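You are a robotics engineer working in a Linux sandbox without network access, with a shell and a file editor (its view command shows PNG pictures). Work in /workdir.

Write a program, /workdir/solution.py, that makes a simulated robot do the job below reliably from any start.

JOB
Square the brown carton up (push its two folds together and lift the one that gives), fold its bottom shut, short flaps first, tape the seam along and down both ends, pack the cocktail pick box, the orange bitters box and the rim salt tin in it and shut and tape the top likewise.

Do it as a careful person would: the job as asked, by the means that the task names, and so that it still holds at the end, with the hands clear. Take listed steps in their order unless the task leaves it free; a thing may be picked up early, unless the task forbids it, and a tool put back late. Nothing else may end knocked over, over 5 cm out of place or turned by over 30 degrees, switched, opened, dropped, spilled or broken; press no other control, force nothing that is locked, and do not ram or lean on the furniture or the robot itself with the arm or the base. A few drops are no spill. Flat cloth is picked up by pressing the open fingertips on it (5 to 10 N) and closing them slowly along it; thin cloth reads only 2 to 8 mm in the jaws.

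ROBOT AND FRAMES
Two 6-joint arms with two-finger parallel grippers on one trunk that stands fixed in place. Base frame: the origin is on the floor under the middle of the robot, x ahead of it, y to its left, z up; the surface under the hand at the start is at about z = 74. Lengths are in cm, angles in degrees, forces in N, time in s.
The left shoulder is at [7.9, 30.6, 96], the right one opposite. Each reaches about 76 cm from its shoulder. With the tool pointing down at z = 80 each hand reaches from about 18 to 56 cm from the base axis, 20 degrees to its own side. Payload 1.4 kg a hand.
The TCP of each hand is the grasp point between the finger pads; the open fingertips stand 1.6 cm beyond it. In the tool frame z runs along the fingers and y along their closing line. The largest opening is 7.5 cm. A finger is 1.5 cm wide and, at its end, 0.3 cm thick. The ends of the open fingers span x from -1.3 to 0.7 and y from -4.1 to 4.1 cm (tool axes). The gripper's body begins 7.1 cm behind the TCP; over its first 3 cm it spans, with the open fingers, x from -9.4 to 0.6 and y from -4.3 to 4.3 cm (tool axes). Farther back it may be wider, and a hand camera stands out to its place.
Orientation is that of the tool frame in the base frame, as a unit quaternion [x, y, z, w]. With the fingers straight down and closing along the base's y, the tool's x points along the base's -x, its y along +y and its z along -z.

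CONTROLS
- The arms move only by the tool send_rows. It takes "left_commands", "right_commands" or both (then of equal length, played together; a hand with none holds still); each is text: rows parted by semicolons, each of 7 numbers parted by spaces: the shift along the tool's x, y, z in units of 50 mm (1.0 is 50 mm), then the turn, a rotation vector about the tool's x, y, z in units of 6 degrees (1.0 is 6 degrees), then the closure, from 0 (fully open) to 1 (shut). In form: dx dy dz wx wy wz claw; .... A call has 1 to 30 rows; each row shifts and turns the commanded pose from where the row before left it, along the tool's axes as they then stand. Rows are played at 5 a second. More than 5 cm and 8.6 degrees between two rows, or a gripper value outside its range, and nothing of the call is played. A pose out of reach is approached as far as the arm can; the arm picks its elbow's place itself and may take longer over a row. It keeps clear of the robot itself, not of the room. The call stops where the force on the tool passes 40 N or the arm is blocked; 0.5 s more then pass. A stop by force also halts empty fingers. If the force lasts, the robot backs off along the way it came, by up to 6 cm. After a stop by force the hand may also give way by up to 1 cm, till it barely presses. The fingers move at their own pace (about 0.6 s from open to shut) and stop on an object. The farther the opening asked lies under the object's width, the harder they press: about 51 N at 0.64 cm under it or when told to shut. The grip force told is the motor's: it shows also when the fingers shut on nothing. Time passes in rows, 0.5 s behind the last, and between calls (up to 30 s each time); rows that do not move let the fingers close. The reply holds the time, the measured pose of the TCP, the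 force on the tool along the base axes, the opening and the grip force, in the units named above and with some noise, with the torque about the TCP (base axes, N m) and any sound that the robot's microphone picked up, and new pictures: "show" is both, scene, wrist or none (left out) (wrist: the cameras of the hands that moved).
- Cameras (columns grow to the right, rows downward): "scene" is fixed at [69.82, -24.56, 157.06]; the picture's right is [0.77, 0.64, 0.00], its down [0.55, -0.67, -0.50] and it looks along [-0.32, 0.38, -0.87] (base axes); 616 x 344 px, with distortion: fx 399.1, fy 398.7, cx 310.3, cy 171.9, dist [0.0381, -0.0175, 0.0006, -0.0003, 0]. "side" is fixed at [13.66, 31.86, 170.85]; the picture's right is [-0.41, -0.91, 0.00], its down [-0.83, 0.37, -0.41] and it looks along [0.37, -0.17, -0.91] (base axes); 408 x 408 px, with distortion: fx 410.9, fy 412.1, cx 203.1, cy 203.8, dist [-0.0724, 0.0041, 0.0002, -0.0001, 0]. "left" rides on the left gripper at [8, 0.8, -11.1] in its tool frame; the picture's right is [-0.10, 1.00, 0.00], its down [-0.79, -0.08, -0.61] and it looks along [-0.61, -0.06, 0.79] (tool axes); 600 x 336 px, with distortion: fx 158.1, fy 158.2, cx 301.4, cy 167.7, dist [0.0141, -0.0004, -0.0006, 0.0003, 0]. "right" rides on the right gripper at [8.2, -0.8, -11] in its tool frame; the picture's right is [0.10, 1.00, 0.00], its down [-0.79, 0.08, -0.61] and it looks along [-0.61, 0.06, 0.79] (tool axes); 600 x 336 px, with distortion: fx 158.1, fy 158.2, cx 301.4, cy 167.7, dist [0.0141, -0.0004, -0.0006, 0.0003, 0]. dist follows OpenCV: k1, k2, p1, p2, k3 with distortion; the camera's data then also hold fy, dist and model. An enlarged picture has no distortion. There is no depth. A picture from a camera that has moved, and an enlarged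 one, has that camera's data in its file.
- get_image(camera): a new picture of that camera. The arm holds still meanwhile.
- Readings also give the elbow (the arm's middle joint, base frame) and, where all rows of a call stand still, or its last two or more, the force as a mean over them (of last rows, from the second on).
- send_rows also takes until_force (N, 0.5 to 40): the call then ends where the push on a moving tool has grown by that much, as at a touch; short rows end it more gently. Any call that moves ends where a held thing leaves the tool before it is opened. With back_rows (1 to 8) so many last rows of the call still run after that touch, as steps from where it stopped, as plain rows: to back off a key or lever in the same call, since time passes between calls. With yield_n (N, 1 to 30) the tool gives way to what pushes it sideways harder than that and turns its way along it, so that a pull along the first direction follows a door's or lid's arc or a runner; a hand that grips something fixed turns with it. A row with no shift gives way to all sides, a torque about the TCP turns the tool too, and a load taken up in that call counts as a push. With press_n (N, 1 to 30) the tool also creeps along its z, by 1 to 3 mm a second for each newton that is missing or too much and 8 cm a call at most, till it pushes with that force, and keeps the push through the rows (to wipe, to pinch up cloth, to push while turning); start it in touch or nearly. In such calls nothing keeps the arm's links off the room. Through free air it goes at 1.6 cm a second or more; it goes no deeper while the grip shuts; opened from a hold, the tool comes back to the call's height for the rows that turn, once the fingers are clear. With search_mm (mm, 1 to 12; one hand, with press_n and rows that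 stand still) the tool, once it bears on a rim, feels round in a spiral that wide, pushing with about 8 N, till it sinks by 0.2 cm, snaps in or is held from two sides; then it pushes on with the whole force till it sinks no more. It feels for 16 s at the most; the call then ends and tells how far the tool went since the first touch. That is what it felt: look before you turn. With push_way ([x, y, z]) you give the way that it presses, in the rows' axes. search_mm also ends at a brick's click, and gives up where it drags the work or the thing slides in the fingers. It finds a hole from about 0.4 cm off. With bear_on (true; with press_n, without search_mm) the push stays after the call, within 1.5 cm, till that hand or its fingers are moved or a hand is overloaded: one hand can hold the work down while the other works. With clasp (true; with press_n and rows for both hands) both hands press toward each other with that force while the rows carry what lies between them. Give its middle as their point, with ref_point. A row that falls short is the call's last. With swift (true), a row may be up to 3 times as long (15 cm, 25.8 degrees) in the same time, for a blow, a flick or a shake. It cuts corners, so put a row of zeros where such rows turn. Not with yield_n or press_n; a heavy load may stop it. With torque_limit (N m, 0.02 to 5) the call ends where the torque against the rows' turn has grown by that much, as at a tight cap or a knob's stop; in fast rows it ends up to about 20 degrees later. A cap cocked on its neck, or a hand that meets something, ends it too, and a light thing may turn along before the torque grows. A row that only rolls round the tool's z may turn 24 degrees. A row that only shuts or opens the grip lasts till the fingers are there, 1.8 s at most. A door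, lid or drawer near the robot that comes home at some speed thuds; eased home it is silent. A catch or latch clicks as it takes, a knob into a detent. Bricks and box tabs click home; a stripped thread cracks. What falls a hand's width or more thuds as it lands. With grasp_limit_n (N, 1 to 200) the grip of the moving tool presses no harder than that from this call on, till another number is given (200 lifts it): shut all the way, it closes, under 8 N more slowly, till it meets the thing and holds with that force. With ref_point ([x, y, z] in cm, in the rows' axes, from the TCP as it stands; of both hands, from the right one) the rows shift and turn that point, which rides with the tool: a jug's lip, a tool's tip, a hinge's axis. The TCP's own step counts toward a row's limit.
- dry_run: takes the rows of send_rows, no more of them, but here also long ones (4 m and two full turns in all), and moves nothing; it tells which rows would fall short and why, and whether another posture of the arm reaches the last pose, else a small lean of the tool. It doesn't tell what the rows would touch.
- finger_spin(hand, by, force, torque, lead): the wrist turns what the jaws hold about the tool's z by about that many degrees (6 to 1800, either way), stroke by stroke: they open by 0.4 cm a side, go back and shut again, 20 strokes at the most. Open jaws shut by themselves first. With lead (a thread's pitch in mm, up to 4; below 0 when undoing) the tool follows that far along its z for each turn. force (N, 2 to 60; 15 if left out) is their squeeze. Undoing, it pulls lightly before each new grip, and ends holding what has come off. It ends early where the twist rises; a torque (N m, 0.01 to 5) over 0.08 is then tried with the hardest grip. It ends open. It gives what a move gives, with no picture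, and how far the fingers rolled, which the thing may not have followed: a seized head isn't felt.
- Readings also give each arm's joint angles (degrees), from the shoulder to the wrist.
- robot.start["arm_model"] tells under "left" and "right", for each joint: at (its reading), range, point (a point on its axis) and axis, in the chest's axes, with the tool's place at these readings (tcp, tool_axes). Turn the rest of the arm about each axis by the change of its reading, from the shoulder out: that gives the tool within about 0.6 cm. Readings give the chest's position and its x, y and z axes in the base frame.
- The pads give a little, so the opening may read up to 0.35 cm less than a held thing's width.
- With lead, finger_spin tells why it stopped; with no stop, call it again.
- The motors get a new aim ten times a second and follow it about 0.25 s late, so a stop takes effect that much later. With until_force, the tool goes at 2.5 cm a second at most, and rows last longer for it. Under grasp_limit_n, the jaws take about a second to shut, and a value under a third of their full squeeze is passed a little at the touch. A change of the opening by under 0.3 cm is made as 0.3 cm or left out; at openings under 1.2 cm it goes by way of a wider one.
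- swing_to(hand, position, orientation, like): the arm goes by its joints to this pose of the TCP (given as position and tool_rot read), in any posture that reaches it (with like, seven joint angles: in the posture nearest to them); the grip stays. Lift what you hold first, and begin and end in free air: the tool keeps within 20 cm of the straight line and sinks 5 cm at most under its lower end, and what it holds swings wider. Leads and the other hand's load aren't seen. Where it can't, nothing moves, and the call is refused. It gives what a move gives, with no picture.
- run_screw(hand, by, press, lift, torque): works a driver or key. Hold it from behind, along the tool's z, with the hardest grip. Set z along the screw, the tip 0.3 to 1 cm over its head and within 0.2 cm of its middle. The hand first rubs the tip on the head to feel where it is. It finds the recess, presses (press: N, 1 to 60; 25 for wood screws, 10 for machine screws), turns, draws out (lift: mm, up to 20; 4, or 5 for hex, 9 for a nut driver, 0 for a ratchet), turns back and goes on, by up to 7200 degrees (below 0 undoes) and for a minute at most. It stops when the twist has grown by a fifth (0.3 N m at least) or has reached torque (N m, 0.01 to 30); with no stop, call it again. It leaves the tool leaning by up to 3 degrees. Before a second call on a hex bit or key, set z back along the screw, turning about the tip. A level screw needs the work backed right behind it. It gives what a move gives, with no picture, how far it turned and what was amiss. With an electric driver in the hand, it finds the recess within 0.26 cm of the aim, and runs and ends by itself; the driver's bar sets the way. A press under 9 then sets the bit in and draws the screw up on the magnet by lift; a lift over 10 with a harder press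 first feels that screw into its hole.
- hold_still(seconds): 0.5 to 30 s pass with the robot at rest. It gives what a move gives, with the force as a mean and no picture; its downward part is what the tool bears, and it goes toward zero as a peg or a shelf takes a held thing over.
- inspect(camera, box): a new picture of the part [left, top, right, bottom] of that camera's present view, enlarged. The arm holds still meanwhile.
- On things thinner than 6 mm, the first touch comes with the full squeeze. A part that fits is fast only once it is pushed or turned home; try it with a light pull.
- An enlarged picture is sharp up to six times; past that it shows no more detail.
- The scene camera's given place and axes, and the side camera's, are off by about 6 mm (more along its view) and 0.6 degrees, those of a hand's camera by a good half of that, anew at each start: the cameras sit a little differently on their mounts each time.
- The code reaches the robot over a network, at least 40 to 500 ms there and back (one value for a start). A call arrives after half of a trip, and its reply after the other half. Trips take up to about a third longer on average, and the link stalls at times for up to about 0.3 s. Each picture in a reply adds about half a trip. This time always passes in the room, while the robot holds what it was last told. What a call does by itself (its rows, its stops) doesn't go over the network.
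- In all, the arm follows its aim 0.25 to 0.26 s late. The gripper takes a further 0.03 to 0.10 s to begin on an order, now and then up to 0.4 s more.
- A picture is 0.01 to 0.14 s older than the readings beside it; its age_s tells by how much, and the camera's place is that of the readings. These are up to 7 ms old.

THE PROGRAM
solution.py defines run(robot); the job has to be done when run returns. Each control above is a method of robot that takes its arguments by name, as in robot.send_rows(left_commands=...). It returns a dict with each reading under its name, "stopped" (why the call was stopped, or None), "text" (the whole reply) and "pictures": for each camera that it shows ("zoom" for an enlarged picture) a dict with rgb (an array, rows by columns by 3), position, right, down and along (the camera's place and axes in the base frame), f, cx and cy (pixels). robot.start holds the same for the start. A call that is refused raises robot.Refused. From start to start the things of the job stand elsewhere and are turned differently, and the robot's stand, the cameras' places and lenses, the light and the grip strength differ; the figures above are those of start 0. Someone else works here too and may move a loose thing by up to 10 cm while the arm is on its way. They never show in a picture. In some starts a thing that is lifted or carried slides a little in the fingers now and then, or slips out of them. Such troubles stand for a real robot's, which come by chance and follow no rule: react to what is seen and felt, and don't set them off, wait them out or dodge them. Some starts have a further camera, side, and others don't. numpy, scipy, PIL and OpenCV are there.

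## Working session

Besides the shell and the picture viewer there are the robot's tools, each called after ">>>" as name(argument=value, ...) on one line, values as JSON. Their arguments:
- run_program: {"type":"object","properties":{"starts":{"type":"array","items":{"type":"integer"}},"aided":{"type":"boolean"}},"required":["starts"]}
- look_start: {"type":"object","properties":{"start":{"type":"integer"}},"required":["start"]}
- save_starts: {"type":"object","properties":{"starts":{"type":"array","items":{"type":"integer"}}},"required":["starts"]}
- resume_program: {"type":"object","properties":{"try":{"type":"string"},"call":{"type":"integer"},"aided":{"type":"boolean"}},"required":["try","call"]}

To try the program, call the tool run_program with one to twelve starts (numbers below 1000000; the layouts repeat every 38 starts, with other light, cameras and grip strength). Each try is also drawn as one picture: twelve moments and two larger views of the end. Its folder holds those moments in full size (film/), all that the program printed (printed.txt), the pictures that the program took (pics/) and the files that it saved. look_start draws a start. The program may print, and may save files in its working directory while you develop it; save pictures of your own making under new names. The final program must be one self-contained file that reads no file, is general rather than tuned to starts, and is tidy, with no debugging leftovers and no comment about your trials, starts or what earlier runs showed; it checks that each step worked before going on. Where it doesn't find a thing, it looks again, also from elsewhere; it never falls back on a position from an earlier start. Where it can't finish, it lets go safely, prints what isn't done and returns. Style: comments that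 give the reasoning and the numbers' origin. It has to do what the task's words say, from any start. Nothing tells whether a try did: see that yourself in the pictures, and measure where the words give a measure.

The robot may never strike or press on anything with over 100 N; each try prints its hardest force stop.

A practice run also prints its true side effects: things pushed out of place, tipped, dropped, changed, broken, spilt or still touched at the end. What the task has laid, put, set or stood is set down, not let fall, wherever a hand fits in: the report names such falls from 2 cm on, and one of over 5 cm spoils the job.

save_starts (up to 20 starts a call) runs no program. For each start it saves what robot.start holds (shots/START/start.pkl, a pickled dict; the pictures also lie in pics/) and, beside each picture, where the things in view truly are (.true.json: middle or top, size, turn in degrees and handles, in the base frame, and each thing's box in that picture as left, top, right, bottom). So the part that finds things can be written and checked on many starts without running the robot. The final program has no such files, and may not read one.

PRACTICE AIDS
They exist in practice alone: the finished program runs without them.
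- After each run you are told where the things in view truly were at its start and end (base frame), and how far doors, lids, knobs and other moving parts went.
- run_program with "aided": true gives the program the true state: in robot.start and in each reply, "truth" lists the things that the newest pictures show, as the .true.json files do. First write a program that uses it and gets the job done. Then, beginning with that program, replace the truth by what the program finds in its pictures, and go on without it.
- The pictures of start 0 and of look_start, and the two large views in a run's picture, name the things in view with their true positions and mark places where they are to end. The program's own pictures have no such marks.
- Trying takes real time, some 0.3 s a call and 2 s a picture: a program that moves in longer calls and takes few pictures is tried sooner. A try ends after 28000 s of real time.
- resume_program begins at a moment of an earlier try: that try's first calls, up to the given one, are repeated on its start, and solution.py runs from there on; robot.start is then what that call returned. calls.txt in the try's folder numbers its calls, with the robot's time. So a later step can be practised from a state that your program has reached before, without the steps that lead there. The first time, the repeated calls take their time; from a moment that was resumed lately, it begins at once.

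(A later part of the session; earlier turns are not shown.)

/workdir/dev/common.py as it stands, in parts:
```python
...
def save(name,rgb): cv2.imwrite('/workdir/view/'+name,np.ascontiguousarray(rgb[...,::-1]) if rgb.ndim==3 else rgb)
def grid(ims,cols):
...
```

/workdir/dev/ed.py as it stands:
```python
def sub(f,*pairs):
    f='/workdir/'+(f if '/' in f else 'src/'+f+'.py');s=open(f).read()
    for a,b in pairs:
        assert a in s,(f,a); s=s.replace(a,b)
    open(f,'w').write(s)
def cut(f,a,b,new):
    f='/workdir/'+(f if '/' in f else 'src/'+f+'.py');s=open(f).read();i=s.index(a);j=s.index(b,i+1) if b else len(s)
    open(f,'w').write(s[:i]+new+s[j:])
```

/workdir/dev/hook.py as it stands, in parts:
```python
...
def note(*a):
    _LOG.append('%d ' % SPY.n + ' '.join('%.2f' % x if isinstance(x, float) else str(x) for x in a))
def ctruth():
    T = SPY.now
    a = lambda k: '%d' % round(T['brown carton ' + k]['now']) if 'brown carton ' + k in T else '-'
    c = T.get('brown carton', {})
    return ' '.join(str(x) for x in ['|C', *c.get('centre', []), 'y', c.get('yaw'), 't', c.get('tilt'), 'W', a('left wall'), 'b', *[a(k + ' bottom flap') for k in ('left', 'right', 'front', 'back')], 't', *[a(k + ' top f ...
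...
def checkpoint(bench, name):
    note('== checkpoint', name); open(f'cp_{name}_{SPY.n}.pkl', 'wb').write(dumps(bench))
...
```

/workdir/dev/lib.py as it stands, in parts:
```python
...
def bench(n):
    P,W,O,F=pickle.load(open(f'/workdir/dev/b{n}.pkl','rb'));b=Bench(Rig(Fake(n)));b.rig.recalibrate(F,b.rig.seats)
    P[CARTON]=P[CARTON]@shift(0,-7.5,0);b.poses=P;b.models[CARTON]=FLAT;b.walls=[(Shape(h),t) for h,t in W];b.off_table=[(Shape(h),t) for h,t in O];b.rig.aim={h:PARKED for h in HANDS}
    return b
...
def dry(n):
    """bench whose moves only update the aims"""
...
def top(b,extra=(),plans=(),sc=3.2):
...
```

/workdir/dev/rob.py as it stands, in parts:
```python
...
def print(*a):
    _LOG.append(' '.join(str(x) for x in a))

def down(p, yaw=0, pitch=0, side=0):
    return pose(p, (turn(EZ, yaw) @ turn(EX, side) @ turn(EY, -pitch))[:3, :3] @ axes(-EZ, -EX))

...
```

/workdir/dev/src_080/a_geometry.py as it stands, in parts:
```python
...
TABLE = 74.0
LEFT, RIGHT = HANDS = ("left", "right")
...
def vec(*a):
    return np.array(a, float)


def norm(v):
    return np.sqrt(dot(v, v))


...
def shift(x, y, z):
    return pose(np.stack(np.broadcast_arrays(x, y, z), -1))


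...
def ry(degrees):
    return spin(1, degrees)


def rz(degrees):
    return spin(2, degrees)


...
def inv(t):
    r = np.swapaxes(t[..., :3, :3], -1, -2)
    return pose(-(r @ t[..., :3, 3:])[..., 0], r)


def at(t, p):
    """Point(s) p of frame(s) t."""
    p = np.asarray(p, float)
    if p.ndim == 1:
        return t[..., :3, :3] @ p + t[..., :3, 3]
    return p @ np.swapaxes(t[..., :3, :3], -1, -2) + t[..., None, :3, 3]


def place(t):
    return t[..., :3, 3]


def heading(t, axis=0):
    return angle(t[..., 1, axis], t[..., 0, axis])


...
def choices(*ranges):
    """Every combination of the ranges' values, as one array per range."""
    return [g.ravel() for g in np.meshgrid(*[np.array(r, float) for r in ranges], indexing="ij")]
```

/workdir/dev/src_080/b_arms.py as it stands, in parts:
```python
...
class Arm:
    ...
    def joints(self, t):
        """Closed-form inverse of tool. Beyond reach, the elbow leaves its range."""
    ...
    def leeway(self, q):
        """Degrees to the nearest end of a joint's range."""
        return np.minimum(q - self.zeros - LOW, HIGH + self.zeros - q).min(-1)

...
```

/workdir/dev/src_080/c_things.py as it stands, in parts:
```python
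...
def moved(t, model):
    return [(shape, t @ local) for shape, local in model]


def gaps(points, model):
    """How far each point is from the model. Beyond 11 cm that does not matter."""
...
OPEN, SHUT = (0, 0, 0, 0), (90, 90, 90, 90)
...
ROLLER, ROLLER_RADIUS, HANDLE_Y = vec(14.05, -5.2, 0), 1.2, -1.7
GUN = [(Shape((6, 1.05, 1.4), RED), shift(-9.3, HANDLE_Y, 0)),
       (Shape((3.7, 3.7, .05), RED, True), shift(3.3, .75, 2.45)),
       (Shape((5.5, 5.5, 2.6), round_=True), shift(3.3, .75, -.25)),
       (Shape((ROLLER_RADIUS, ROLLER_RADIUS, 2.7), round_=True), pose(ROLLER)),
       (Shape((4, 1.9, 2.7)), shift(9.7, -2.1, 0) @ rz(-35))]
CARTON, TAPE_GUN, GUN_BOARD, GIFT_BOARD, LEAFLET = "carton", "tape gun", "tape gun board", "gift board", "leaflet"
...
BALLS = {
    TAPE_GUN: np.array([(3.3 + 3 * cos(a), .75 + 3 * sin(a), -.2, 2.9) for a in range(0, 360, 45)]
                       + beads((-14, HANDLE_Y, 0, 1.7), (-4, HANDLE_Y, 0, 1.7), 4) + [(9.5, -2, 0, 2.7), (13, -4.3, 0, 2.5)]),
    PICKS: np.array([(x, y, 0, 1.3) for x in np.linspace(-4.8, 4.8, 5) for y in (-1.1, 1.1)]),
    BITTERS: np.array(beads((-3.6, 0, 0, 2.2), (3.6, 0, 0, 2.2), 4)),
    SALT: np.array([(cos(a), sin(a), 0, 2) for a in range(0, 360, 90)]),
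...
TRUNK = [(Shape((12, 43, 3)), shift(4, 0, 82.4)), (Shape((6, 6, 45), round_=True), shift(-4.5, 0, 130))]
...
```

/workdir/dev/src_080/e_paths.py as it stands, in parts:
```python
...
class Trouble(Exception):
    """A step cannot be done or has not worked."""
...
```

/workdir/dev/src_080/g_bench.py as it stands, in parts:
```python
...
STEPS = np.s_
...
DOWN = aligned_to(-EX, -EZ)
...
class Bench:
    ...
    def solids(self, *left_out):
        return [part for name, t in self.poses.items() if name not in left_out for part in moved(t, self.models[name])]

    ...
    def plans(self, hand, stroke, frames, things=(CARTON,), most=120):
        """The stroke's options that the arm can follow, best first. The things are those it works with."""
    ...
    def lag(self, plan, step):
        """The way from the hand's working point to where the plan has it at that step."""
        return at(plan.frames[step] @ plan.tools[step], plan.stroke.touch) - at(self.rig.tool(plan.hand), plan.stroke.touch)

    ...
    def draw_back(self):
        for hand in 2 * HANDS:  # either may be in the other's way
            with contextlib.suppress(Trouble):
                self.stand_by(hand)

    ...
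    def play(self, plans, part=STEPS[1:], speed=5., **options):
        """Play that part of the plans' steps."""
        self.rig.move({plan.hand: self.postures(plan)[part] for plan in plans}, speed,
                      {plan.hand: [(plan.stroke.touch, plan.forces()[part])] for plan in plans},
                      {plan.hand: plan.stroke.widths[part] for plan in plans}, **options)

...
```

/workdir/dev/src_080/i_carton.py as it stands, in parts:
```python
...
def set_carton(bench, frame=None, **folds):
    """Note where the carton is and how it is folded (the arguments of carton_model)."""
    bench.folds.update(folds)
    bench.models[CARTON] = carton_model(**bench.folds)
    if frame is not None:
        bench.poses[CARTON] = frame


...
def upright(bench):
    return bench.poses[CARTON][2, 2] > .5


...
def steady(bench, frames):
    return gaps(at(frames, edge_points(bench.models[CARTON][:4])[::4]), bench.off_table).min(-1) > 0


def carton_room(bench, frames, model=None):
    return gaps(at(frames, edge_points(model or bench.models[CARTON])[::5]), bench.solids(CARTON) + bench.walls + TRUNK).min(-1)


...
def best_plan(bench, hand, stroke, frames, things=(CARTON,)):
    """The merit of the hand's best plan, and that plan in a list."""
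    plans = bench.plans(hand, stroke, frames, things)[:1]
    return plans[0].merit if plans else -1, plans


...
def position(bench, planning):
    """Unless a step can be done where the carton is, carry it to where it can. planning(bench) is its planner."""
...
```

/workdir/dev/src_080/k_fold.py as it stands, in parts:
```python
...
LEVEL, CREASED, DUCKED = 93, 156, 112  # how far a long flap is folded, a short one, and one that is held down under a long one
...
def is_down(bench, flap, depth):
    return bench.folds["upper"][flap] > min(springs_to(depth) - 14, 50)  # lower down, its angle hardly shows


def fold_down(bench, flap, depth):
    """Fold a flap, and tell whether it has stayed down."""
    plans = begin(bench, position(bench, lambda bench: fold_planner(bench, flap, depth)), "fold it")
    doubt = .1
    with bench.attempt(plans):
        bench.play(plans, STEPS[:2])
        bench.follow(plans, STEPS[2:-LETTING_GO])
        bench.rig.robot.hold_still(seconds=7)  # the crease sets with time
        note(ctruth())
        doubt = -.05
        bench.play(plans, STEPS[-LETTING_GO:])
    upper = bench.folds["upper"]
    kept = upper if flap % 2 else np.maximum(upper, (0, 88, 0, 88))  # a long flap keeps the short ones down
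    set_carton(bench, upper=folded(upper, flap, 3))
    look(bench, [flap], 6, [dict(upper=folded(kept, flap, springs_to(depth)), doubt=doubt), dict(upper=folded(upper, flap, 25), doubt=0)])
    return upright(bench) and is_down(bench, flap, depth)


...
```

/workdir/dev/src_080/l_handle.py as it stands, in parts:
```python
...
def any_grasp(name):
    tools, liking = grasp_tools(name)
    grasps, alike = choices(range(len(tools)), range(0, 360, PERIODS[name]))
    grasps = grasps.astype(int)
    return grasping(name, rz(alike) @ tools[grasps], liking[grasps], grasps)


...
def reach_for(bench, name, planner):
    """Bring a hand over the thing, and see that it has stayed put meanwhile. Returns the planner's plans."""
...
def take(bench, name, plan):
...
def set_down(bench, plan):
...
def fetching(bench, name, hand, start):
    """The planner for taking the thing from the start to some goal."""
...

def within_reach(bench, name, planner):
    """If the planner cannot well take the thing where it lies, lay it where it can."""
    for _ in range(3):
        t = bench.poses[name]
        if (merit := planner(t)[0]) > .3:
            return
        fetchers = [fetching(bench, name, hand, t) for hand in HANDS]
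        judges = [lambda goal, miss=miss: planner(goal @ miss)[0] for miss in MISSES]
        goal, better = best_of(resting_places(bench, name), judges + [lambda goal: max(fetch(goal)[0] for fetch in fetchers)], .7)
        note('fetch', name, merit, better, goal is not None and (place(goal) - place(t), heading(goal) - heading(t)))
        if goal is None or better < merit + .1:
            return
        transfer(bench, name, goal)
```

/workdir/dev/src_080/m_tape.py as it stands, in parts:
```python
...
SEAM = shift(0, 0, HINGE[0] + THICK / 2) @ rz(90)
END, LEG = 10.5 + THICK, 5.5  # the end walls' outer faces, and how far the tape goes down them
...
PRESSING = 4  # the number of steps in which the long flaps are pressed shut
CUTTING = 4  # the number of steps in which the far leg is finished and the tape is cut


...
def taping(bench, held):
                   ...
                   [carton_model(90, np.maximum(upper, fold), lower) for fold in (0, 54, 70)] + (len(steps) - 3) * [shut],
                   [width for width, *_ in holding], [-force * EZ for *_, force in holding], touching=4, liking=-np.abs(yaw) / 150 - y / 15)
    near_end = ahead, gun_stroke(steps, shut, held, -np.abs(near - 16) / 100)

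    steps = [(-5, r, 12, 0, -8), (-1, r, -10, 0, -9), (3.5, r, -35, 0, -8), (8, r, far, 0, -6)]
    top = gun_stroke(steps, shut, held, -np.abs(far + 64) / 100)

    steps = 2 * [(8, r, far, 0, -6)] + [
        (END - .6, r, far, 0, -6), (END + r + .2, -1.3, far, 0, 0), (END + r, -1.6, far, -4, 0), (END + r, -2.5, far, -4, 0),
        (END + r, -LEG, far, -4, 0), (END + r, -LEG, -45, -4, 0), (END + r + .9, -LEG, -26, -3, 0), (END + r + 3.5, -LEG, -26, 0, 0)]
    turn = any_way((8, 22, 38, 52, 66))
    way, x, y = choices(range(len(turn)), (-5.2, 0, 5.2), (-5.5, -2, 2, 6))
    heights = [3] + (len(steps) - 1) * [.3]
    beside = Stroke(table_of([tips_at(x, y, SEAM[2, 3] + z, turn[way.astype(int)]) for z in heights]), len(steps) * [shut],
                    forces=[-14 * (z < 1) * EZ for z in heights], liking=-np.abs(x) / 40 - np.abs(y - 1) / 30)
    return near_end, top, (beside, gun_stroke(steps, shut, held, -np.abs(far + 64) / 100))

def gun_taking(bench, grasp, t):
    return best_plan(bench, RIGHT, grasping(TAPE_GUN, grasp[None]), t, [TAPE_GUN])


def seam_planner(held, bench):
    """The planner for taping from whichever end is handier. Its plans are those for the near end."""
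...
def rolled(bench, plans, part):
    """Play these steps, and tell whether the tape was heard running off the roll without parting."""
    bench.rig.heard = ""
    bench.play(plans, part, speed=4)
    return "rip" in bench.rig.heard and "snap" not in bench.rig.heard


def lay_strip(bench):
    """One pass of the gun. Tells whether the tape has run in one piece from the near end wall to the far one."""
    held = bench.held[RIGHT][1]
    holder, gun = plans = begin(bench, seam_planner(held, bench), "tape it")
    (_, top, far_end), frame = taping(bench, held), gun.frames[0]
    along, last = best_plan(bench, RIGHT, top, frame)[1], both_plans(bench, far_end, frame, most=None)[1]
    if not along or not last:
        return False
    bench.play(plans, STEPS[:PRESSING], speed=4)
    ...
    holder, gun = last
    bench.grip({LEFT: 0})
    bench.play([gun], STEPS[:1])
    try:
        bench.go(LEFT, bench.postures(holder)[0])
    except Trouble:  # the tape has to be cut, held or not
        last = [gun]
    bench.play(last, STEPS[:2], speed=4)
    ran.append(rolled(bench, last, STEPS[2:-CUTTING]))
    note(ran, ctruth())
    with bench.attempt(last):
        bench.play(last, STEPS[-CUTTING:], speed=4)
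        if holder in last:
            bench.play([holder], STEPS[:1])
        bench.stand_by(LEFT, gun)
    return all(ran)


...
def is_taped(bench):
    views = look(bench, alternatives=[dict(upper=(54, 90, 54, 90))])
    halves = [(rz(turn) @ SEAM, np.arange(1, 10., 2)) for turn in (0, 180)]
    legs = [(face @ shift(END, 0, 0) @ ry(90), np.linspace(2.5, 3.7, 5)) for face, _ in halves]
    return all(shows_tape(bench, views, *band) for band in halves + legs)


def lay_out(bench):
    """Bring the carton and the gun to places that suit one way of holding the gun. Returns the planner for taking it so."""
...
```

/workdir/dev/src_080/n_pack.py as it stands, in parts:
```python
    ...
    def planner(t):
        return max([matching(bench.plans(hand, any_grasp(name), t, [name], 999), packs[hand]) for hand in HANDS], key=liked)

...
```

```bash
cd /workdir/dev && cat hook.py full.py && cat > e_tmp.py <<'E'
from ed import *
sub('m_tape',
("""CUTTING = 4  # the number of steps in which the far leg is finished and the tape is cut
""","""EDGE, CUTTING = 3, 4  # at the far end: the step that rounds the edge, and the number of those that finish and cut the tape
"""),
("""(END + r + .2, -1.3, far, 0, 0), (END + r, -1.6, far, -4, 0), (END + r, -2.5, far, -4, 0),""",
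 """(END + r + .2, -1.5, far, 0, 0), (END + r, -1.9, far, -4, 0), (END + r, -2.8, far, -4, 0),"""),
('''def lay_strip(bench):''','''def round_edge(bench, plans):
    """The tape's pull may hold the roller back on the far edge. It is urged on until it drops round it."""
    gun = plans[-1]
    for urge in range(6):
        gun.extra_force = urge * gun.frames[0, :3, :3] @ SEAM[:3, 0]
        bench.play(plans, STEPS[EDGE - (not urge):EDGE + 1], speed=4)
        note('edge', urge, bench.lag(gun, EDGE))
        if bench.lag(gun, EDGE)[2] > -.8:
            break
    gun.extra_force = np.zeros(3)


def lay_strip(bench):'''),
("""    ran.append(rolled(bench, last, STEPS[2:-CUTTING]))
    note(ran, ctruth())
""","""    round_edge(bench, last)
    bench.play(last, STEPS[EDGE + 1:-CUTTING], speed=4)
    note(ran, bench.lag(gun, -CUTTING - 1), ctruth())
"""))
E
python3 e_tmp.py && ./B full.py 080_start45 at412
```

```text
# ================= dev hook
import pickle, base64, traceback, time as _time, sys as _sys, io as _io
np.set_printoptions(precision=1, suppress=True, linewidth=220)
_LOG = []
class Spy:
    def __init__(s, robot, n=0):
        s.r, s.n, s.start, s.Refused, s.truth, s.now, s.calls = robot, n, robot.start, robot.Refused, {}, {}, []
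        s.take(robot.start)
    def take(s, r):
        s.now = {t['name']: t for t in r.get('truth', [])}; s.truth.update(s.now)
    def __getattr__(s, k):
        f = getattr(s.r, k)
        def g(**kw):
            s.n += 1
            r = f(**kw); s.take(r)
            s.calls.append((s.n, k, {a: b for a, b in r.items() if a not in ('pictures', 'text')}))
            if r.get('heard'): note('   heard', r['heard'])
            return r
        return g
def note(*a):
    _LOG.append('%d ' % SPY.n + ' '.join('%.2f' % x if isinstance(x, float) else str(x) for x in a))
def ctruth():
    T = SPY.now
    a = lambda k: '%d' % round(T['brown carton ' + k]['now']) if 'brown carton ' + k in T else '-'
    c = T.get('brown carton', {})
    return ' '.join(str(x) for x in ['|C', *c.get('centre', []), 'y', c.get('yaw'), 't', c.get('tilt'), 'W', a('left wall'), 'b', *[a(k + ' bottom flap') for k in ('left', 'right', 'front', 'back')], 't', *[a(k + ' top flap') for k in ('left', 'right', 'front', 'back')]])
class _P(pickle.Pickler):
    def persistent_id(s, o):
        if isinstance(o, Spy): return 'SPY'
        if isinstance(o, type) and globals().get(o.__name__) is o and o.__module__ == __name__: return o.__name__
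class _U(pickle.Unpickler):
    def persistent_load(s, k): return globals()[k]
def dumps(o):
    b = _io.BytesIO(); _P(b).dump(o); return b.getvalue()
def loads(b): return _U(_io.BytesIO(b)).load()
def checkpoint(bench, name):
    note('== checkpoint', name); open(f'cp_{name}_{SPY.n}.pkl', 'wb').write(dumps(bench))
def zoom(bench, cam, P, half):
    v = bench.rig.view(cam); u, w = v.project(np.array(P, float)); r = half * v.focus[0] / norm(P - place(v.eye)); H, W = v.rgb.shape[:2]
    SPY.inspect(camera=cam, box=[int(max(u - r, 0)), int(max(w - r, 0)), int(min(u + r, W)), int(min(w + r, H))])
VIEWS = []
_view = Rig.view
def view_(s, *a, **k):
    v = _view(s, *a, **k); v.raw = np.uint8(v.rgb.clip(0, 255)); v.call = SPY.n; v.truth = dict(SPY.now); w = View.__new__(View); w.__dict__.update(v.__dict__, rgb=None, chroma=None); VIEWS.append(w); return v
Rig.view = view_
def run(robot):
    global SPY
    SPY = Spy(robot, CALL)
    try:
        if STATE:
            bench = loads(base64.b64decode(STATE))
            for o, k, v in ((bench, 'held', {}), (bench, 'packed', {}), (bench, 'homes', {}), (bench.rig, 'borne', {h: [] for h in HANDS})): o.__dict__.setdefault(k, v)
        else:
            bench = Bench(Rig(SPY))
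        main(bench)
    except Exception:
        note('FAIL', ' < '.join('%s:%d' % (f.name, f.lineno) for f in traceback.extract_tb(_sys.exc_info()[2])[:0:-1]), repr(_sys.exc_info()[1]))
    finally:
        for v in VIEWS: v.rgb = cv2.imencode('.png', v.raw)[1]; v.chroma = v.raw = None
        open('views.pkl', 'wb').write(dumps(VIEWS)); open('end.pkl', 'wb').write(dumps(bench))
        open('log.txt', 'w').write('\n'.join(_LOG) + '\n'); pickle.dump((SPY.calls, SPY.truth), open('calls.pkl', 'wb'))
def cerr(frame, opening):
    T = SPY.now; W = np.array([place(frame @ wall_frame(i, opening)) for i in range(4)]); out = []
    for k in ('brown carton', 'brown carton back wall', 'brown carton left wall', 'brown carton right wall'):
        if k in T: d = W - T[k]['centre']; out.append(d[norm(d).argmin()])
    return 'err %s %.1f ' % (np.mean(out, 0), norm(np.array(out)).max()) + ctruth() if out else ''
def trace(bench, plans, a, b, every=1, frame=None, speed=5):
    for i in range(a, b, every):
        j = min(i + every, b); bench.play(plans, STEPS[i:j], speed)
        R = (bench.poses[CARTON] if frame is None else frame)[:3, :3]
        note(j - 1, *[(at(bench.rig.tool(p.hand), p.stroke.touch) - at(p.frames[j - 1] @ p.tools[j - 1], p.stroke.touch)) @ R for p in plans], ctruth())
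def terr(name, t):
    T = SPY.now.get('red tape gun' if name == TAPE_GUN else name) or SPY.now.get(name)
    return 'err %s %.1f' % (place(t) - T['centre'], wrap(2 * (heading(t) - T.get('yaw', 0))) / 2) if T else ''
_position = position
def position(bench, planning):
    open(f'cp_at{SPY.n}_{SPY.n}.pkl', 'wb').write(dumps(bench)); return _position(bench, planning)
def fine(bench, plans, a, n, frame=None):
    """from step a-1 to a in n parts"""
    K = bench.poses[CARTON]
    for s in np.linspace(0, 1, n + 1)[1:]:
        mix = lambda t: t[a - 1] * (1 - s) + t[a] * s
        bench.rig.move({p.hand: [mix(bench.postures(p))] for p in plans}, 5, {p.hand: [(p.stroke.touch, p.frames[a][:3, :3] @ mix(p.stroke.forces))] for p in plans}, {p.hand: mix(p.stroke.widths) for p in plans})
        note(*[at(inv(K) @ bench.rig.tool(p.hand), p.stroke.touch) for p in plans], ctruth())
def where():
    return ' < '.join('%s:%d' % (f.name, f.lineno) for f in traceback.extract_tb(_sys.exc_info()[2])[:0:-1])
def job(bench, a=0, b=99):
    rig = bench.rig; t0 = _time.time()
    if FROM:
        rig.reply = SPY.start; a = bench.__dict__.get('stage', a)
    for i, (what, step) in list(enumerate(JOB))[a:b]:
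        bench.stage = i; open(f'cp_s{i}_{SPY.n}.pkl', 'wb').write(dumps(bench)); note(f'== s{i}', what, '%.0fs' % (_time.time() - t0), 'cpu %.0f' % _time.process_time())
        if mishap := persist(bench, step):
            note('GAVE UP', what, mishap); break
    else: note('DONE %.0fs' % (_time.time() - t0))
    bench.draw_back()
    for c in bench.rig.seats: zoom(bench, c, place(bench.poses[CARTON]), 17)
def main(bench): job(bench)
/workdir/runs/080_start45/cp_at412_412.pkl
```

```bash
cd /workdir/dev && cat > e_tmp.py <<'E'
from ed import *
sub('m_tape',
("""    round_edge(bench, last)
    bench.play(last, STEPS[EDGE + 1:-CUTTING], speed=4)
""","""    round_edge(bench, last)
    bench.play(last, STEPS[EDGE + 1:-CUTTING], speed=4)
    ran.append("snap" not in bench.rig.heard)
"""))
E
python3 e_tmp.py; cat > one_tape.py <<'E'
def main(bench):
    bench.rig.reply = SPY.start
    rest, = reach_for(bench, TAPE_GUN, lay_out(bench))
    take(bench, TAPE_GUN, rest)
    checkpoint(bench,'gun')
    laid = lay_strip(bench)
    set_down(bench, rest)
    bench.draw_back()
    note(is_taped(bench), laid)
E
./B one_tape.py 080_start45 at412
```

```text
/workdir/runs/080_start45/cp_at412_412.pkl
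```

>>> resume_program(try="080_start45", call=412, aided=true)

```text
start 45: the program ran to its end; ended at 930 s after 51 calls; force stops 1, the hardest at 45 N; side effects: none; picture: runs/081_start45/film.png
truly, at the start (base frame, cm): brown carton middle [41.3, 7.4, 74.2], turned -50.0 degrees; cocktail pick box middle [38.1, 35.5, 76.0], turned 94.0 degrees; brown carton inside top [37.8, 4.5, 81.8], turned -50.0 degrees; orange bitters box middle [29.1, 35.0, 76.9], turned 94.0 degrees; rim salt tin middle [47.4, 36.1, 76.8], turned 94.0 degrees; brown carton left bottom flap middle [32.8, 4.2, 74.8], turned to 0.0 degrees (shut 90.0, open 0.0); brown carton front bottom flap middle [34.5, 1.7, 74.2], turned to 0.0 degrees (shut 90.0, open 0.0); brown carton left wall middle [39.3, 9.7, 74.8], turned to 2.0 degrees (shut 90.0, open 0.0); gift board middle [38.6, 35.6, 74.4], turned 94.0 degrees; brown carton back bottom flap middle [44.1, -9.8, 75.1], turned to 0.0 degrees (shut 90.0, open 0.0); brown carton back wall middle [50.9, -4.1, 75.1], turned to 178.0 degrees (shut 90.0, open 0.0); brown carton left top flap middle [45.9, 15.1, 74.8], turned to 0.0 degrees (shut 90.0, open 0.0); brown carton front top flap middle [48.1, 13.1, 74.2], turned to 0.0 degrees (shut 90.0, open 0.0); brown carton back top flap middle [57.7, 1.5, 75.1], turned to 0.0 degrees (shut 90.0, open 0.0); red tape gun middle [43.4, -33.6, 77.8], turned 2.0 degrees; tape gun board middle [43.9, -33.9, 74.4], turned -88.0 degrees
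truly, at the end (base frame, cm): brown carton middle [42.0, 16.3, 86.6], turned 171.0 degrees; cocktail pick box middle [38.1, 35.5, 76.0], turned 94.0 degrees; brown carton inside top [40.7, 8.7, 91.1], turned 171.0 degrees; orange bitters box middle [29.1, 35.0, 76.9], turned 94.0 degrees; rim salt tin middle [47.4, 36.1, 76.8], turned 94.0 degrees; brown carton right bottom flap middle [33.6, 9.8, 91.2], turned to 92.0 degrees (shut 90.0, open 0.0); brown carton right wall middle [29.9, 10.5, 86.6], turned to 87.5 degrees (shut 90.0, open 0.0); brown carton front bottom flap middle [41.4, 12.5, 91.7], turned to 90.4 degrees (shut 90.0, open 0.0); brown carton back bottom flap middle [39.4, 5.0, 91.7], turned to 90.2 degrees (shut 90.0, open 0.0); brown carton left bottom flap middle [47.2, 7.8, 91.2], turned to 91.5 degrees (shut 90.0, open 0.0); brown carton back wall middle [38.8, 1.3, 86.6], turned to 92.5 degrees (shut 90.0, open 0.0); brown carton right top flap middle [29.9, 10.6, 78.2], turned to -0.0 degrees (shut 90.0, open 0.0); brown carton front top flap middle [42.0, 16.4, 77.8], turned to -0.7 degrees (shut 90.0, open 0.0); brown carton left wall middle [50.9, 7.0, 86.6], turned to 87.5 degrees (shut 90.0, open 0.0); brown carton back top flap middle [38.8, 1.4, 77.8], turned to 2.0 degrees (shut 90.0, open 0.0); gift board middle [38.6, 35.6, 74.4], turned 94.0 degrees
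truly, parts that move: brown carton left bottom flap turns from 90 (shut) to 0 (open) degrees: 0 at the start, -2.1 to 152.5 on the way, 91.5 at the end; brown carton front bottom flap turns from 90 (shut) to 0 (open) degrees: 0 at the start, -32.2 to 90.4 on the way, 90.4 at the end; brown carton left wall turns from 90 (shut) to 0 (open) degrees: 2 at the start, 2 to 135 on the way, 87.5 at the end; brown carton back bottom flap turns from 90 (shut) to 0 (open) degrees: 0 at the start, -3.3 to 90.4 on the way, 90.2 at the end; brown carton back wall turns from 90 (shut) to 0 (open) degrees: 178 at the start, 45 to 178 on the way, 92.5 at the end; brown carton left top flap turns from 90 (shut) to 0 (open) degrees: 0 at the start, 0 to 1.4 on the way, 0.5 at the end; brown carton front top flap turns from 90 (shut) to 0 (open) degrees: 0 at the start, -1.9 to 8.5 on the way, -0.7 at the end; brown carton back top flap turns from 90 (shut) to 0 (open) degrees: 0 at the start, 0 to 5.3 on the way, 2 at the end
```

```bash
cd /workdir/dev && ./W $(ls ../runs | tail -1) 438 500
```

```text
438 heard rip, rip, rip
443 edge 0 [ 0.7 0.1 -0.4]
444 heard rip
444 [True, True, True, True] [-0.4 0.6 -1.3] |C W 88
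445 heard rip, snap
460 look [7.3 5.9] [-0.1 0. ] 88.49 0.6 |C 42.0 16.3 86.6 y 171.0 t 90 W 88
460 tape ratio 2.01 scene side left right
460 tape ratio 2.10 scene side left right
463 tape ratio 1.82 right
463 tape ratio 2.26 left right
463 True True
```

```bash
cd /workdir/dev && cat > e_tmp.py <<'E'
from ed import *
sub('m_tape',
("""(END + r, -1.9, far, -4, 0), (END + r, -2.8, far, -4, 0),""","""(END + r, -1.8, far, -4, -1), (END + r, -2.8, far, -4, -1),"""))
sub('k_fold',
('''def fold_down(bench, flap, depth):
    """Fold a flap, and tell whether it has stayed down."""
''','''def fold_down(bench, flap, wanted):
    """Fold a flap, and tell whether it has stayed down as far as wanted.

    The first flap trues a skewed carton up. That shifts the wall, so the jaws cannot straddle it yet.
    """
    depth = wanted if abs(bench.folds["opening"] - 90) < 17 else LEVEL
'''),
("return upright(bench) and is_down(bench, flap, depth)","return upright(bench) and depth == wanted and is_down(bench, flap, depth)"))
sub('l_handle',
('''def within_reach(bench, name, planner):
    """If the planner cannot well take the thing where it lies, lay it where it can."""
    for _ in range(3):
        t = bench.poses[name]
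        if (merit := planner(t)[0]) > .3:
            return
''','''def leaving_free(name, bench):
    """The planner that tells how well a place of the carton lets the hands get at the thing."""
    def plan(frame):
        trial = copy.copy(bench)
        trial.poses = bench.poses | {CARTON: frame}
        return max([best_plan(trial, hand, any_grasp(name), bench.poses[name], [name]) for hand in HANDS], key=first)
    return plan


def within_reach(bench, name, planner):
    """If the planner cannot well take the thing where it lies, lay it where it can."""
    for _ in range(3):
        t, frame = bench.poses[name], bench.poses[CARTON]
        if (merit := planner(t)[0]) > .3:
            return
        if not leaving_free(name, bench)(frame)[1]:
            position(bench, functools.partial(leaving_free, name))
            raise Trouble(f"the {name} lies too close to the carton")  # the step has to be planned anew
'''))
E
python3 e_tmp.py; cat t21.py t55.py t42.py; python3 t42.py 9 35 12
```

```text
from lib import *
import lib,re,traceback
Bench.follow=lambda s,p,part:s.play(p,part)
def lk(b,flaps=(),skew=1,alternatives=()):
    if flaps: set_carton(b,upper=alternatives[0]['upper'])
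N=[int(a) for a in sys.argv[2:]] or ALL[int(sys.argv[1])::2]
lib.where=lambda:''
for n in N:
    b=drify(dry(n));lib.look=lk;t0=time.time();L=[];lib.note=lambda *a:L.append(' '.join('%.2f'%x if isinstance(x,float) else str(x) for x in a if not isinstance(x,list)))
    b.rig.heard="rip";lib.rolled=lambda b,p,s:(b.play(p,s),True)[1];lib.is_taped=lambda *a:True;lib.ease=lambda *a:0
    if os.environ.get('N'):
        for k in (GIFT_BOARD,*GOODS): b.poses[k]=shift(2,2.2,0)@b.poses[k]
    def sq(b):
        slide_clear(b);p=begin(b,lambda f:squeezing(b,f),'square');b.play(p);set_carton(b,opened(b,b.poses[CARTON],90),opening=90)
    try:
        for i,(what,f) in list(enumerate(JOB))[1:int(os.environ.get('Q',99))]:
            (sq if i==1 else f)(b);L.append('<%d %.0fs>'%(i,time.time()-t0))
    except Trouble as e:
        L.append('T'+str(e).upper()+' '+'<'.join(f.name for f in traceback.extract_tb(sys.exc_info()[2])[:0:-1]));save(f'dry{n}.png',top(b))
    s='|'.join(x for x in L if x)
    if os.environ.get('V')=='1': s='|'.join(x for x in L if x[:1] in('<','T') or x[:3] in('pos','fet','sli'))
    if not os.environ.get('V'):
        M=[x for x in L if re.fullmatch(r'[a-z ]+ 0\.[23]\d',x)]
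        s='carries %d fetches %d '%(s.count('carry'),s.count('fetch'))+' '+'|'.join(M)+(' s%d '%i+L[-1] if L[-1][0]=='T' else '')
    s=re.sub(r'(\d\.\d\d)\d+',r'\1',s)
    print(n,re.sub(r'array|np.float64|[\[\](),]| it\b|tape (?=g)|ition|\.(?=[ ,\]])',"",s).replace('1.00','1').replace(' 0.',' .').replace('  ',' '),'%.0fs'%(time.time()-t0),flush=True)
from lib import *
import lib
lib.note=lambda *a:None;ims=[]
for n in map(int,sys.argv[1:]):
    b=dry(n);F=b.poses[CARTON]
    x,y,t=choices(np.arange(16,50,1.),np.arange(-45,0,1.),range(-90,91,5));S=shift(x,y,F[2,3])@rz(t)@pose(r=F[:3,:3]);S=S[steady(b,S)];S=S[carton_room(b,S)>.3];out=[]
    for f in S:
        m=[min(carton_room(b, opened(b, f, o), carton_model(o)) for o in (45, 90))/1.5]
        if m[0]<-2: continue
        m+=[best_plan(b,h,squeeze(h,2,0.),f)[0] for h in HANDS]
        out.append((min(m)+sum(m)/100,place(f)[:2],round(wrap(heading(f,1)-heading(F,1))),np.array(m),carton_room(b,f).round(1),f))
    print(n,len(S),len(out),(np.array([o[3] for o in out])>0).sum(0));out.sort(key=lambda o:-o[0])
    for o in out[:5]: print('  ',*o[1:5])
    f=out[0][5];set_carton(b,f);ims.append(top(b,moved(opened(b,f,90),carton_model(90)),sum([best_plan(b,h,squeeze(h,2,0.),f)[1] for h in HANDS],[]),sc=4))
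save('p.png',grid(ims,2))
from lib import *
ims=[]
for n in map(int,sys.argv[1:]):
    b=dry(n);im=top(b,sc=2.6);cv2.putText(im,str(n),(5,20),0,.7,(0,0,0),2);ims.append(im)
save('p.png',grid(ims,4))
```

View /workdir/view/p.png

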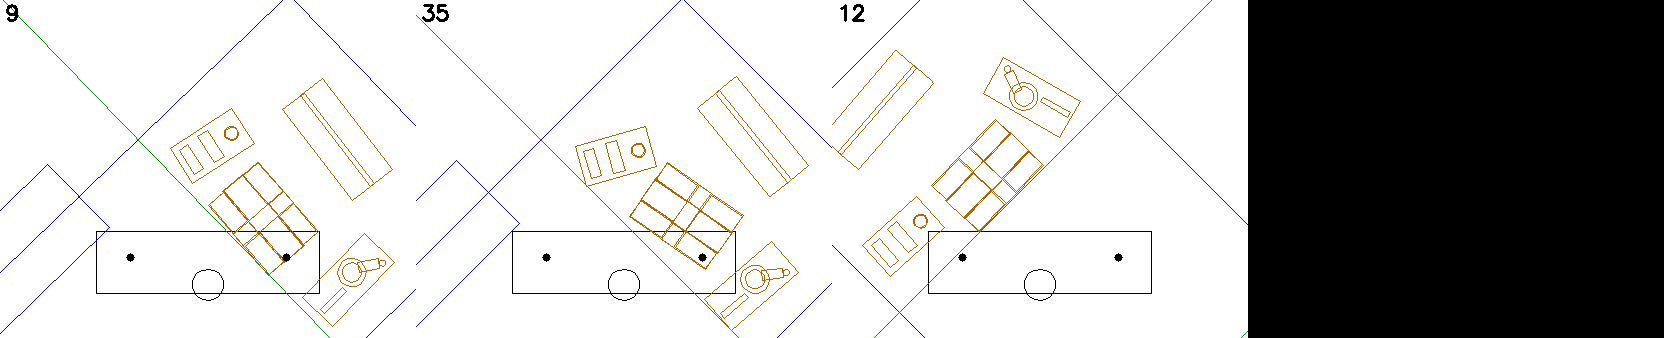

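```bash
cd /workdir/dev && cat t51.py; grep -n "def drify" -A14 lib.py; grep -n "def top" -A14 lib.py; sed -n '/^GUN_BOARD/,$p;/^TAPE_GUN/,/^$/p' ../src/c_things.py | head -5; sed -n '75,159p' ../src/c_things.py
```

```text
"""top taping: feasible spots per grasp pitch"""
from lib import *
import lib
lib.note=lambda *a:None
for n in sys.argv[1:]:
 for pitch in (-30,-15,0,15,30):
  lib.GUN_GRASP=shift(-4.6, HANDLE_Y, 0) @ ry(pitch)@ rz(180) @ DOWN
  b=dry(int(n));set_carton(b,shift(40,0,79.2),opening=90,upper=(54,90,54,90),lower=SHUT)
  for g in GOODS: b.packed[g]=b.poses.pop(g)
  tk=gun_taking(b,b.poses[TAPE_GUN])[0];P=seam_planner(b)
  x,y,t=choices(range(24,64,3),range(-44,45,3),range(-90,90,10));S=shift(x,y,79.2)@rz(t);S=S[steady(b,S)];S=S[carton_room(b,S)>1]
  m=np.array([P(f)[0] for f in S]);g=S[m.argmax()]
  print(n,pitch,'take %.2f'%tk,(m>.2).sum(),(m>.6).sum(),'%.2f'%m.max(),place(g)[:2],round(heading(g,1)),flush=True)
86:def drify(b):
87-    r=b.rig;r.robot=Dummy()
88-    def move(paths,speed=8,loads=None,widths=None,rest=1,**o):
89-        for h,q in paths.items(): r.aim[h]=np.array(q)[-1];r.width[h]=float(np.ravel((widths or {}).get(h,r.width[h]))[-1])
90-    r.move=move;r.opening=lambda h:r.width[h];r.posture=lambda h:r.aim[h]
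91-    G=globals();G['look']=G['locate']=lambda *a,**k:None;G['holds']=lambda *a:True;G['fit']=lambda *a:(0,1,0);G['terr']=lambda *a:""
92-    return b
62:def top(b,extra=(),plans=(),sc=3.2):
63-    im=np.full((int(130*sc),int(160*sc),3),255,np.uint8)
64-    P=lambda p:np.int32(np.stack([(80-p[...,1])*sc,(105-p[...,0])*sc],-1))
65-    def draw(model,c):
66-        for sh,t in model:
67-            if sh.round: pts=np.array([(sh.half[0]*cos(a),sh.half[0]*sin(a),z*sh.half[2]) for a in range(0,360,20) for z in (-1,1)])
68-            else: pts=np.array(list(itertools.product((-1,1),repeat=3)))*sh.half
69-            cv2.polylines(im,[cv2.convexHull(P(at(t,pts)))],True,c,1)
70-    draw(TRUNK,(0,0,0));draw(b.walls,(0,0,255));draw(b.off_table,(0,160,0));draw(b.solids(),(180,100,0));draw(extra,(255,0,0))
71-    for pl in plans:
72-        for p,r in zip(pl.balls[len(pl.balls)//2],pl.radii): cv2.circle(im,tuple(P(p).tolist()),int(r*sc),(120,120,120),1)
73-    for h in HANDS: cv2.circle(im,tuple(P(MOUNT[h]).tolist()),4,(0,0,0),-1)
74-    return im
75-def ctruth(): return ''
76-def why(b,hand,q):
# numbered counter-clockwise from the one at -x, so that the even ones are the long ones.
THICK, FLAP = .35, 7.66
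HINGE = (5.05, 4.66, 5.05, 4.66)
WALLS = [Shape((THICK / 2, w, h), CARD) for w, h in zip((10.5, 7.5) * 2, HINGE)]
FLAPS = [Shape((THICK / 2, w, FLAP / 2), CARD) for w in (10.25, 7.2) * 2]
OPEN, SHUT = (0, 0, 0, 0), (90, 90, 90, 90)


def ahead_of_middle(opening):
    """How far wall 0 is shifted along the carton when that is not square."""
    return 7.5 * cos(opening) * EY


def corners(opening):
    """The inner corners, when the fold between walls 0 and 3 has opened by that angle."""
    a, b, across = vec(-7.5, 10.5, 0), vec(-7.5, -10.5, 0), 15 * vec(sin(opening), -cos(opening), 0)
    return np.array([a, b, b + across, a + across]) + ahead_of_middle(opening)


def wall_frame(i, opening=90):
    """In the middle of wall i, with x pointing into the carton."""
    ends = corners(opening)
    along = ends[(i + 1) % 4] - ends[i]
    return pose(ends[i] + along / 2) @ rz(angle(along[0], -along[1])) @ shift(-THICK / 2, 0, 0)


def flap_frame(i, fold, opening=90):
    """In the middle of upper flap i's hinge, with z toward its free edge."""
    return wall_frame(i, opening) @ shift(0, 0, HINGE[i]) @ ry(fold)


def carton_model(opening=90, upper=OPEN, lower=OPEN):
    """Four walls, four upper flaps, four lower flaps."""
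    walls = [wall_frame(i, opening) for i in range(4)]
    model = list(zip(WALLS, walls))
    for sign, folds in ((1, upper), (-1, lower)):
        model += [(FLAPS[i], walls[i] @ pose(sign * HINGE[i] * EZ) @ ry(sign * folds[i]) @ pose(sign * FLAP / 2 * EZ))
                  for i in range(4)]
    return model


LYING = shift(0, 0, 7.5 + THICK) @ ry(-90)  # from the table under wall 0 to the carton's frame

# The tape gun as it lies on its side: x toward its nose, y toward the side of its blade.
ROLLER, ROLLER_RADIUS, HANDLE_Y = vec(14.05, -5.2, 0), 1.2, -1.7
GUN = [(Shape((6, 1.05, 1.4), RED), shift(-9.3, HANDLE_Y, 0)),
       (Shape((3.7, 3.7, .05), RED, True), shift(3.3, .75, 2.45)),
       (Shape((5.5, 5.5, 2.6), round_=True), shift(3.3, .75, -.25)),
       (Shape((ROLLER_RADIUS, ROLLER_RADIUS, 2.7), round_=True), pose(ROLLER)),
       (Shape((4, 1.9, 2.7)), shift(9.7, -2.1, 0) @ rz(-35))]
CARTON, TAPE_GUN, GUN_BOARD, GIFT_BOARD, LEAFLET = "carton", "tape gun", "tape gun board", "gift board", "leaflet"
PICKS, BITTERS, SALT = GOODS = ("cocktail pick box", "orange bitters box", "rim salt tin")
BOARD = .9
MODELS = {
    TAPE_GUN: GUN,
    GUN_BOARD: [(Shape((17, 8, BOARD / 2), CARD), pose())],
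    GIFT_BOARD: [(Shape((8, 14, BOARD / 2), CARD), pose())],
    LEAFLET: [(Shape((.5, 22, 14.1)), shift(9.65 + 4.4 * side, 0, 13.2) @ ry(-20 * side)) for side in (-1, 1)],
    PICKS: [(Shape((6, 2.25, 1.1), BLUE), pose())],
    BITTERS: [(Shape((5.5, 2, 2), ORANGE), pose())],
    SALT: [(Shape((2.7, 2.7, 1.85), round_=True), pose()), (Shape((2.72, 2.72, 1.35), GREEN, True), shift(0, 0, -.55)),
           (Shape((2.35, 2.35, .05), GREEN, True), shift(0, 0, 1.85))],
}
BALLS = {
    TAPE_GUN: np.array([(3.3 + 3 * cos(a), .75 + 3 * sin(a), -.2, 2.9) for a in range(0, 360, 45)]
                       + beads((-14, HANDLE_Y, 0, 1.7), (-4, HANDLE_Y, 0, 1.7), 4) + [(9.5, -2, 0, 2.7), (13, -4.3, 0, 2.5)]),
    PICKS: np.array([(x, y, 0, 1.3) for x in np.linspace(-4.8, 4.8, 5) for y in (-1.1, 1.1)]),
    BITTERS: np.array(beads((-3.6, 0, 0, 2.2), (3.6, 0, 0, 2.2), 4)),
    SALT: np.array([(cos(a), sin(a), 0, 2) for a in range(0, 360, 90)]),
}
WIDTHS = {TAPE_GUN: 2.2, PICKS: 4.5, BITTERS: 4, SALT: 5.5}
RESTS = {TAPE_GUN: 2.9, PICKS: 1.1, BITTERS: 2, SALT: 1.9}  # height of a thing's middle over its base
PERIODS = {TAPE_GUN: 360, PICKS: 180, BITTERS: 180, SALT: 20}  # after this turn it is as before
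TURNS = {TAPE_GUN: range(0, 360, 10), PICKS: range(0, 180, 12), BITTERS: range(0, 180, 12), SALT: [0]}
# The beam that carries the arms and the mast on it.
TRUNK = [(Shape((12, 43, 3)), shift(4, 0, 82.4)), (Shape((6, 6, 45), round_=True), shift(-4.5, 0, 130))]
SHOULDER = {hand: [(Shape((5.3, 5.3, 9), round_=True), pose(MOUNT[hand] - EZ))] for hand in HANDS}
TABLE_TOP = [(Shape((150, 150, 10)), shift(0, 0, TABLE - 10))]
CEILING = [(Shape((150, 150, 10)), shift(0, 0, 150))]  # lamps hang above 140 cm
FLAT = moved(LYING, carton_model(2))


def beyond(direction, distance):
    """All that lies farther than the distance in that direction, as a part of a model."""
    return Shape((50, 200, 100)), rz(direction) @ shift(distance + 50, 0, 100)
```

```bash
cd /workdir/dev && cat > t59.py <<'E'
"""where the gun can be taken for taping, and where the carton can be taped"""
from lib import *
import lib
lib.note=lambda *a:None;ims=[]
for n in sys.argv[1:]:
  b=dry(int(n));G0=b.poses[TAPE_GUN];print(n,'gun',place(G0),heading(G0))
  for pitch in (-30,-15,0,15,30):
    grasp=shift(-4.6, HANDLE_Y, 0) @ ry(pitch)@ rz(180) @ DOWN
    set_carton(b,shift(0,-90,86.6),opening=90,upper=(54,90,54,90),lower=OPEN)
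    x,y,t=choices(range(-10,70,2),range(-70,45,2),range(0,360,15));S=shift(x,y,TABLE+2.9)@rz(t)
    edge=gaps(at(S,vec(3.3,.75,0)),b.off_table);S=S[edge>3]
    S=S[b.rig.arms[RIGHT].leeway(b.rig.arms[RIGHT].joints(S@grasp))>2]
    S=S[(gaps(at(S,BALLS[TAPE_GUN][:,:3]),b.solids(TAPE_GUN,CARTON,GUN_BOARD)+b.walls+TRUNK)-BALLS[TAPE_GUN][:,3]).min(1)>1]
    m=np.array([gun_taking(b,grasp,f)[0] for f in S]);S=S[m>.3]
    F=[fetching(b,TAPE_GUN,h,G0) for h in HANDS];k=np.argsort(norm(place(S)-place(G0)))[:150];fm=np.array([[f(s)[0] for f in F] for s in S[k]]).reshape(-1,2)
    P=seam_planner(inv(grasp),b)
    x,y,t=choices(range(24,64,2),range(-44,45,2),range(-90,90,10));C=shift(x,y,86.6)@rz(t);C=C[steady(b,C)];C=C[carton_room(b,C)>1]
    cm=np.array([P(f)[0] for f in C]);g=C[cm.argmax()]
    print(' ',pitch,'gun places',len(S),'fetchable',(fm>.3).sum(0),[(*np.int32(place(s)[:2]).tolist(),round(heading(s))) for s in S[k][fm.max(1)>.3][:4]],'tape',(cm>.2).sum(),(cm>.6).sum(),place(g)[:2],round(heading(g,1)),flush=True)
    if pitch in (0,15):
      set_carton(b,g);ims.append(top(b,[p for s in S[k][fm.max(1)>.3][::3] for p in moved(s,GUN[:3:2])],sc=3))
save('p.png',grid(ims,2))
E
python3 t59.py 12 35
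```

```text
12 gun [66.9  3.  77.8] 59.99999999999999
  -30 gun places 0 fetchable [0 0] [] tape 0 0 [28. 28.] 110
  -15 gun places 404 fetchable [  0 131] [(58, 0, -30), (60, -4, 75), (56, 2, -30), (56, 0, -30)] tape 3 2 [46.  8.] 150
  0 gun places 313 fetchable [  0 113] [(54, 0, -30), (56, -6, -45), (58, -8, -45), (54, -4, -45)] tape 17 9 [46. 10.] 160
  15 gun places 268 fetchable [ 0 74] [(54, -4, -45), (56, -8, -45), (52, -2, -45), (54, -6, -45)] tape 46 12 [42. 16.] 170
  30 gun places 537 fetchable [0 2] [(50, -2, -45), (50, -4, -45)] tape 43 0 [46. 14.] 140
35 gun [ -5.2 -48.4  77.8] -49.00000000000001
  -30 gun places 0 fetchable [0 0] [] tape 0 0 [ 26. -44.] 50
  -15 gun places 3032 fetchable [0 0] [] tape 1 0 [ 44. -26.] 80
  0 gun places 3497 fetchable [0 0] [] tape 0 0 [ 26. -44.] 50
  15 gun places 3567 fetchable [0 0] [] tape 0 0 [ 26. -44.] 50
  30 gun places 3449 fetchable [0 0] [] tape 0 0 [ 26. -44.] 50
```

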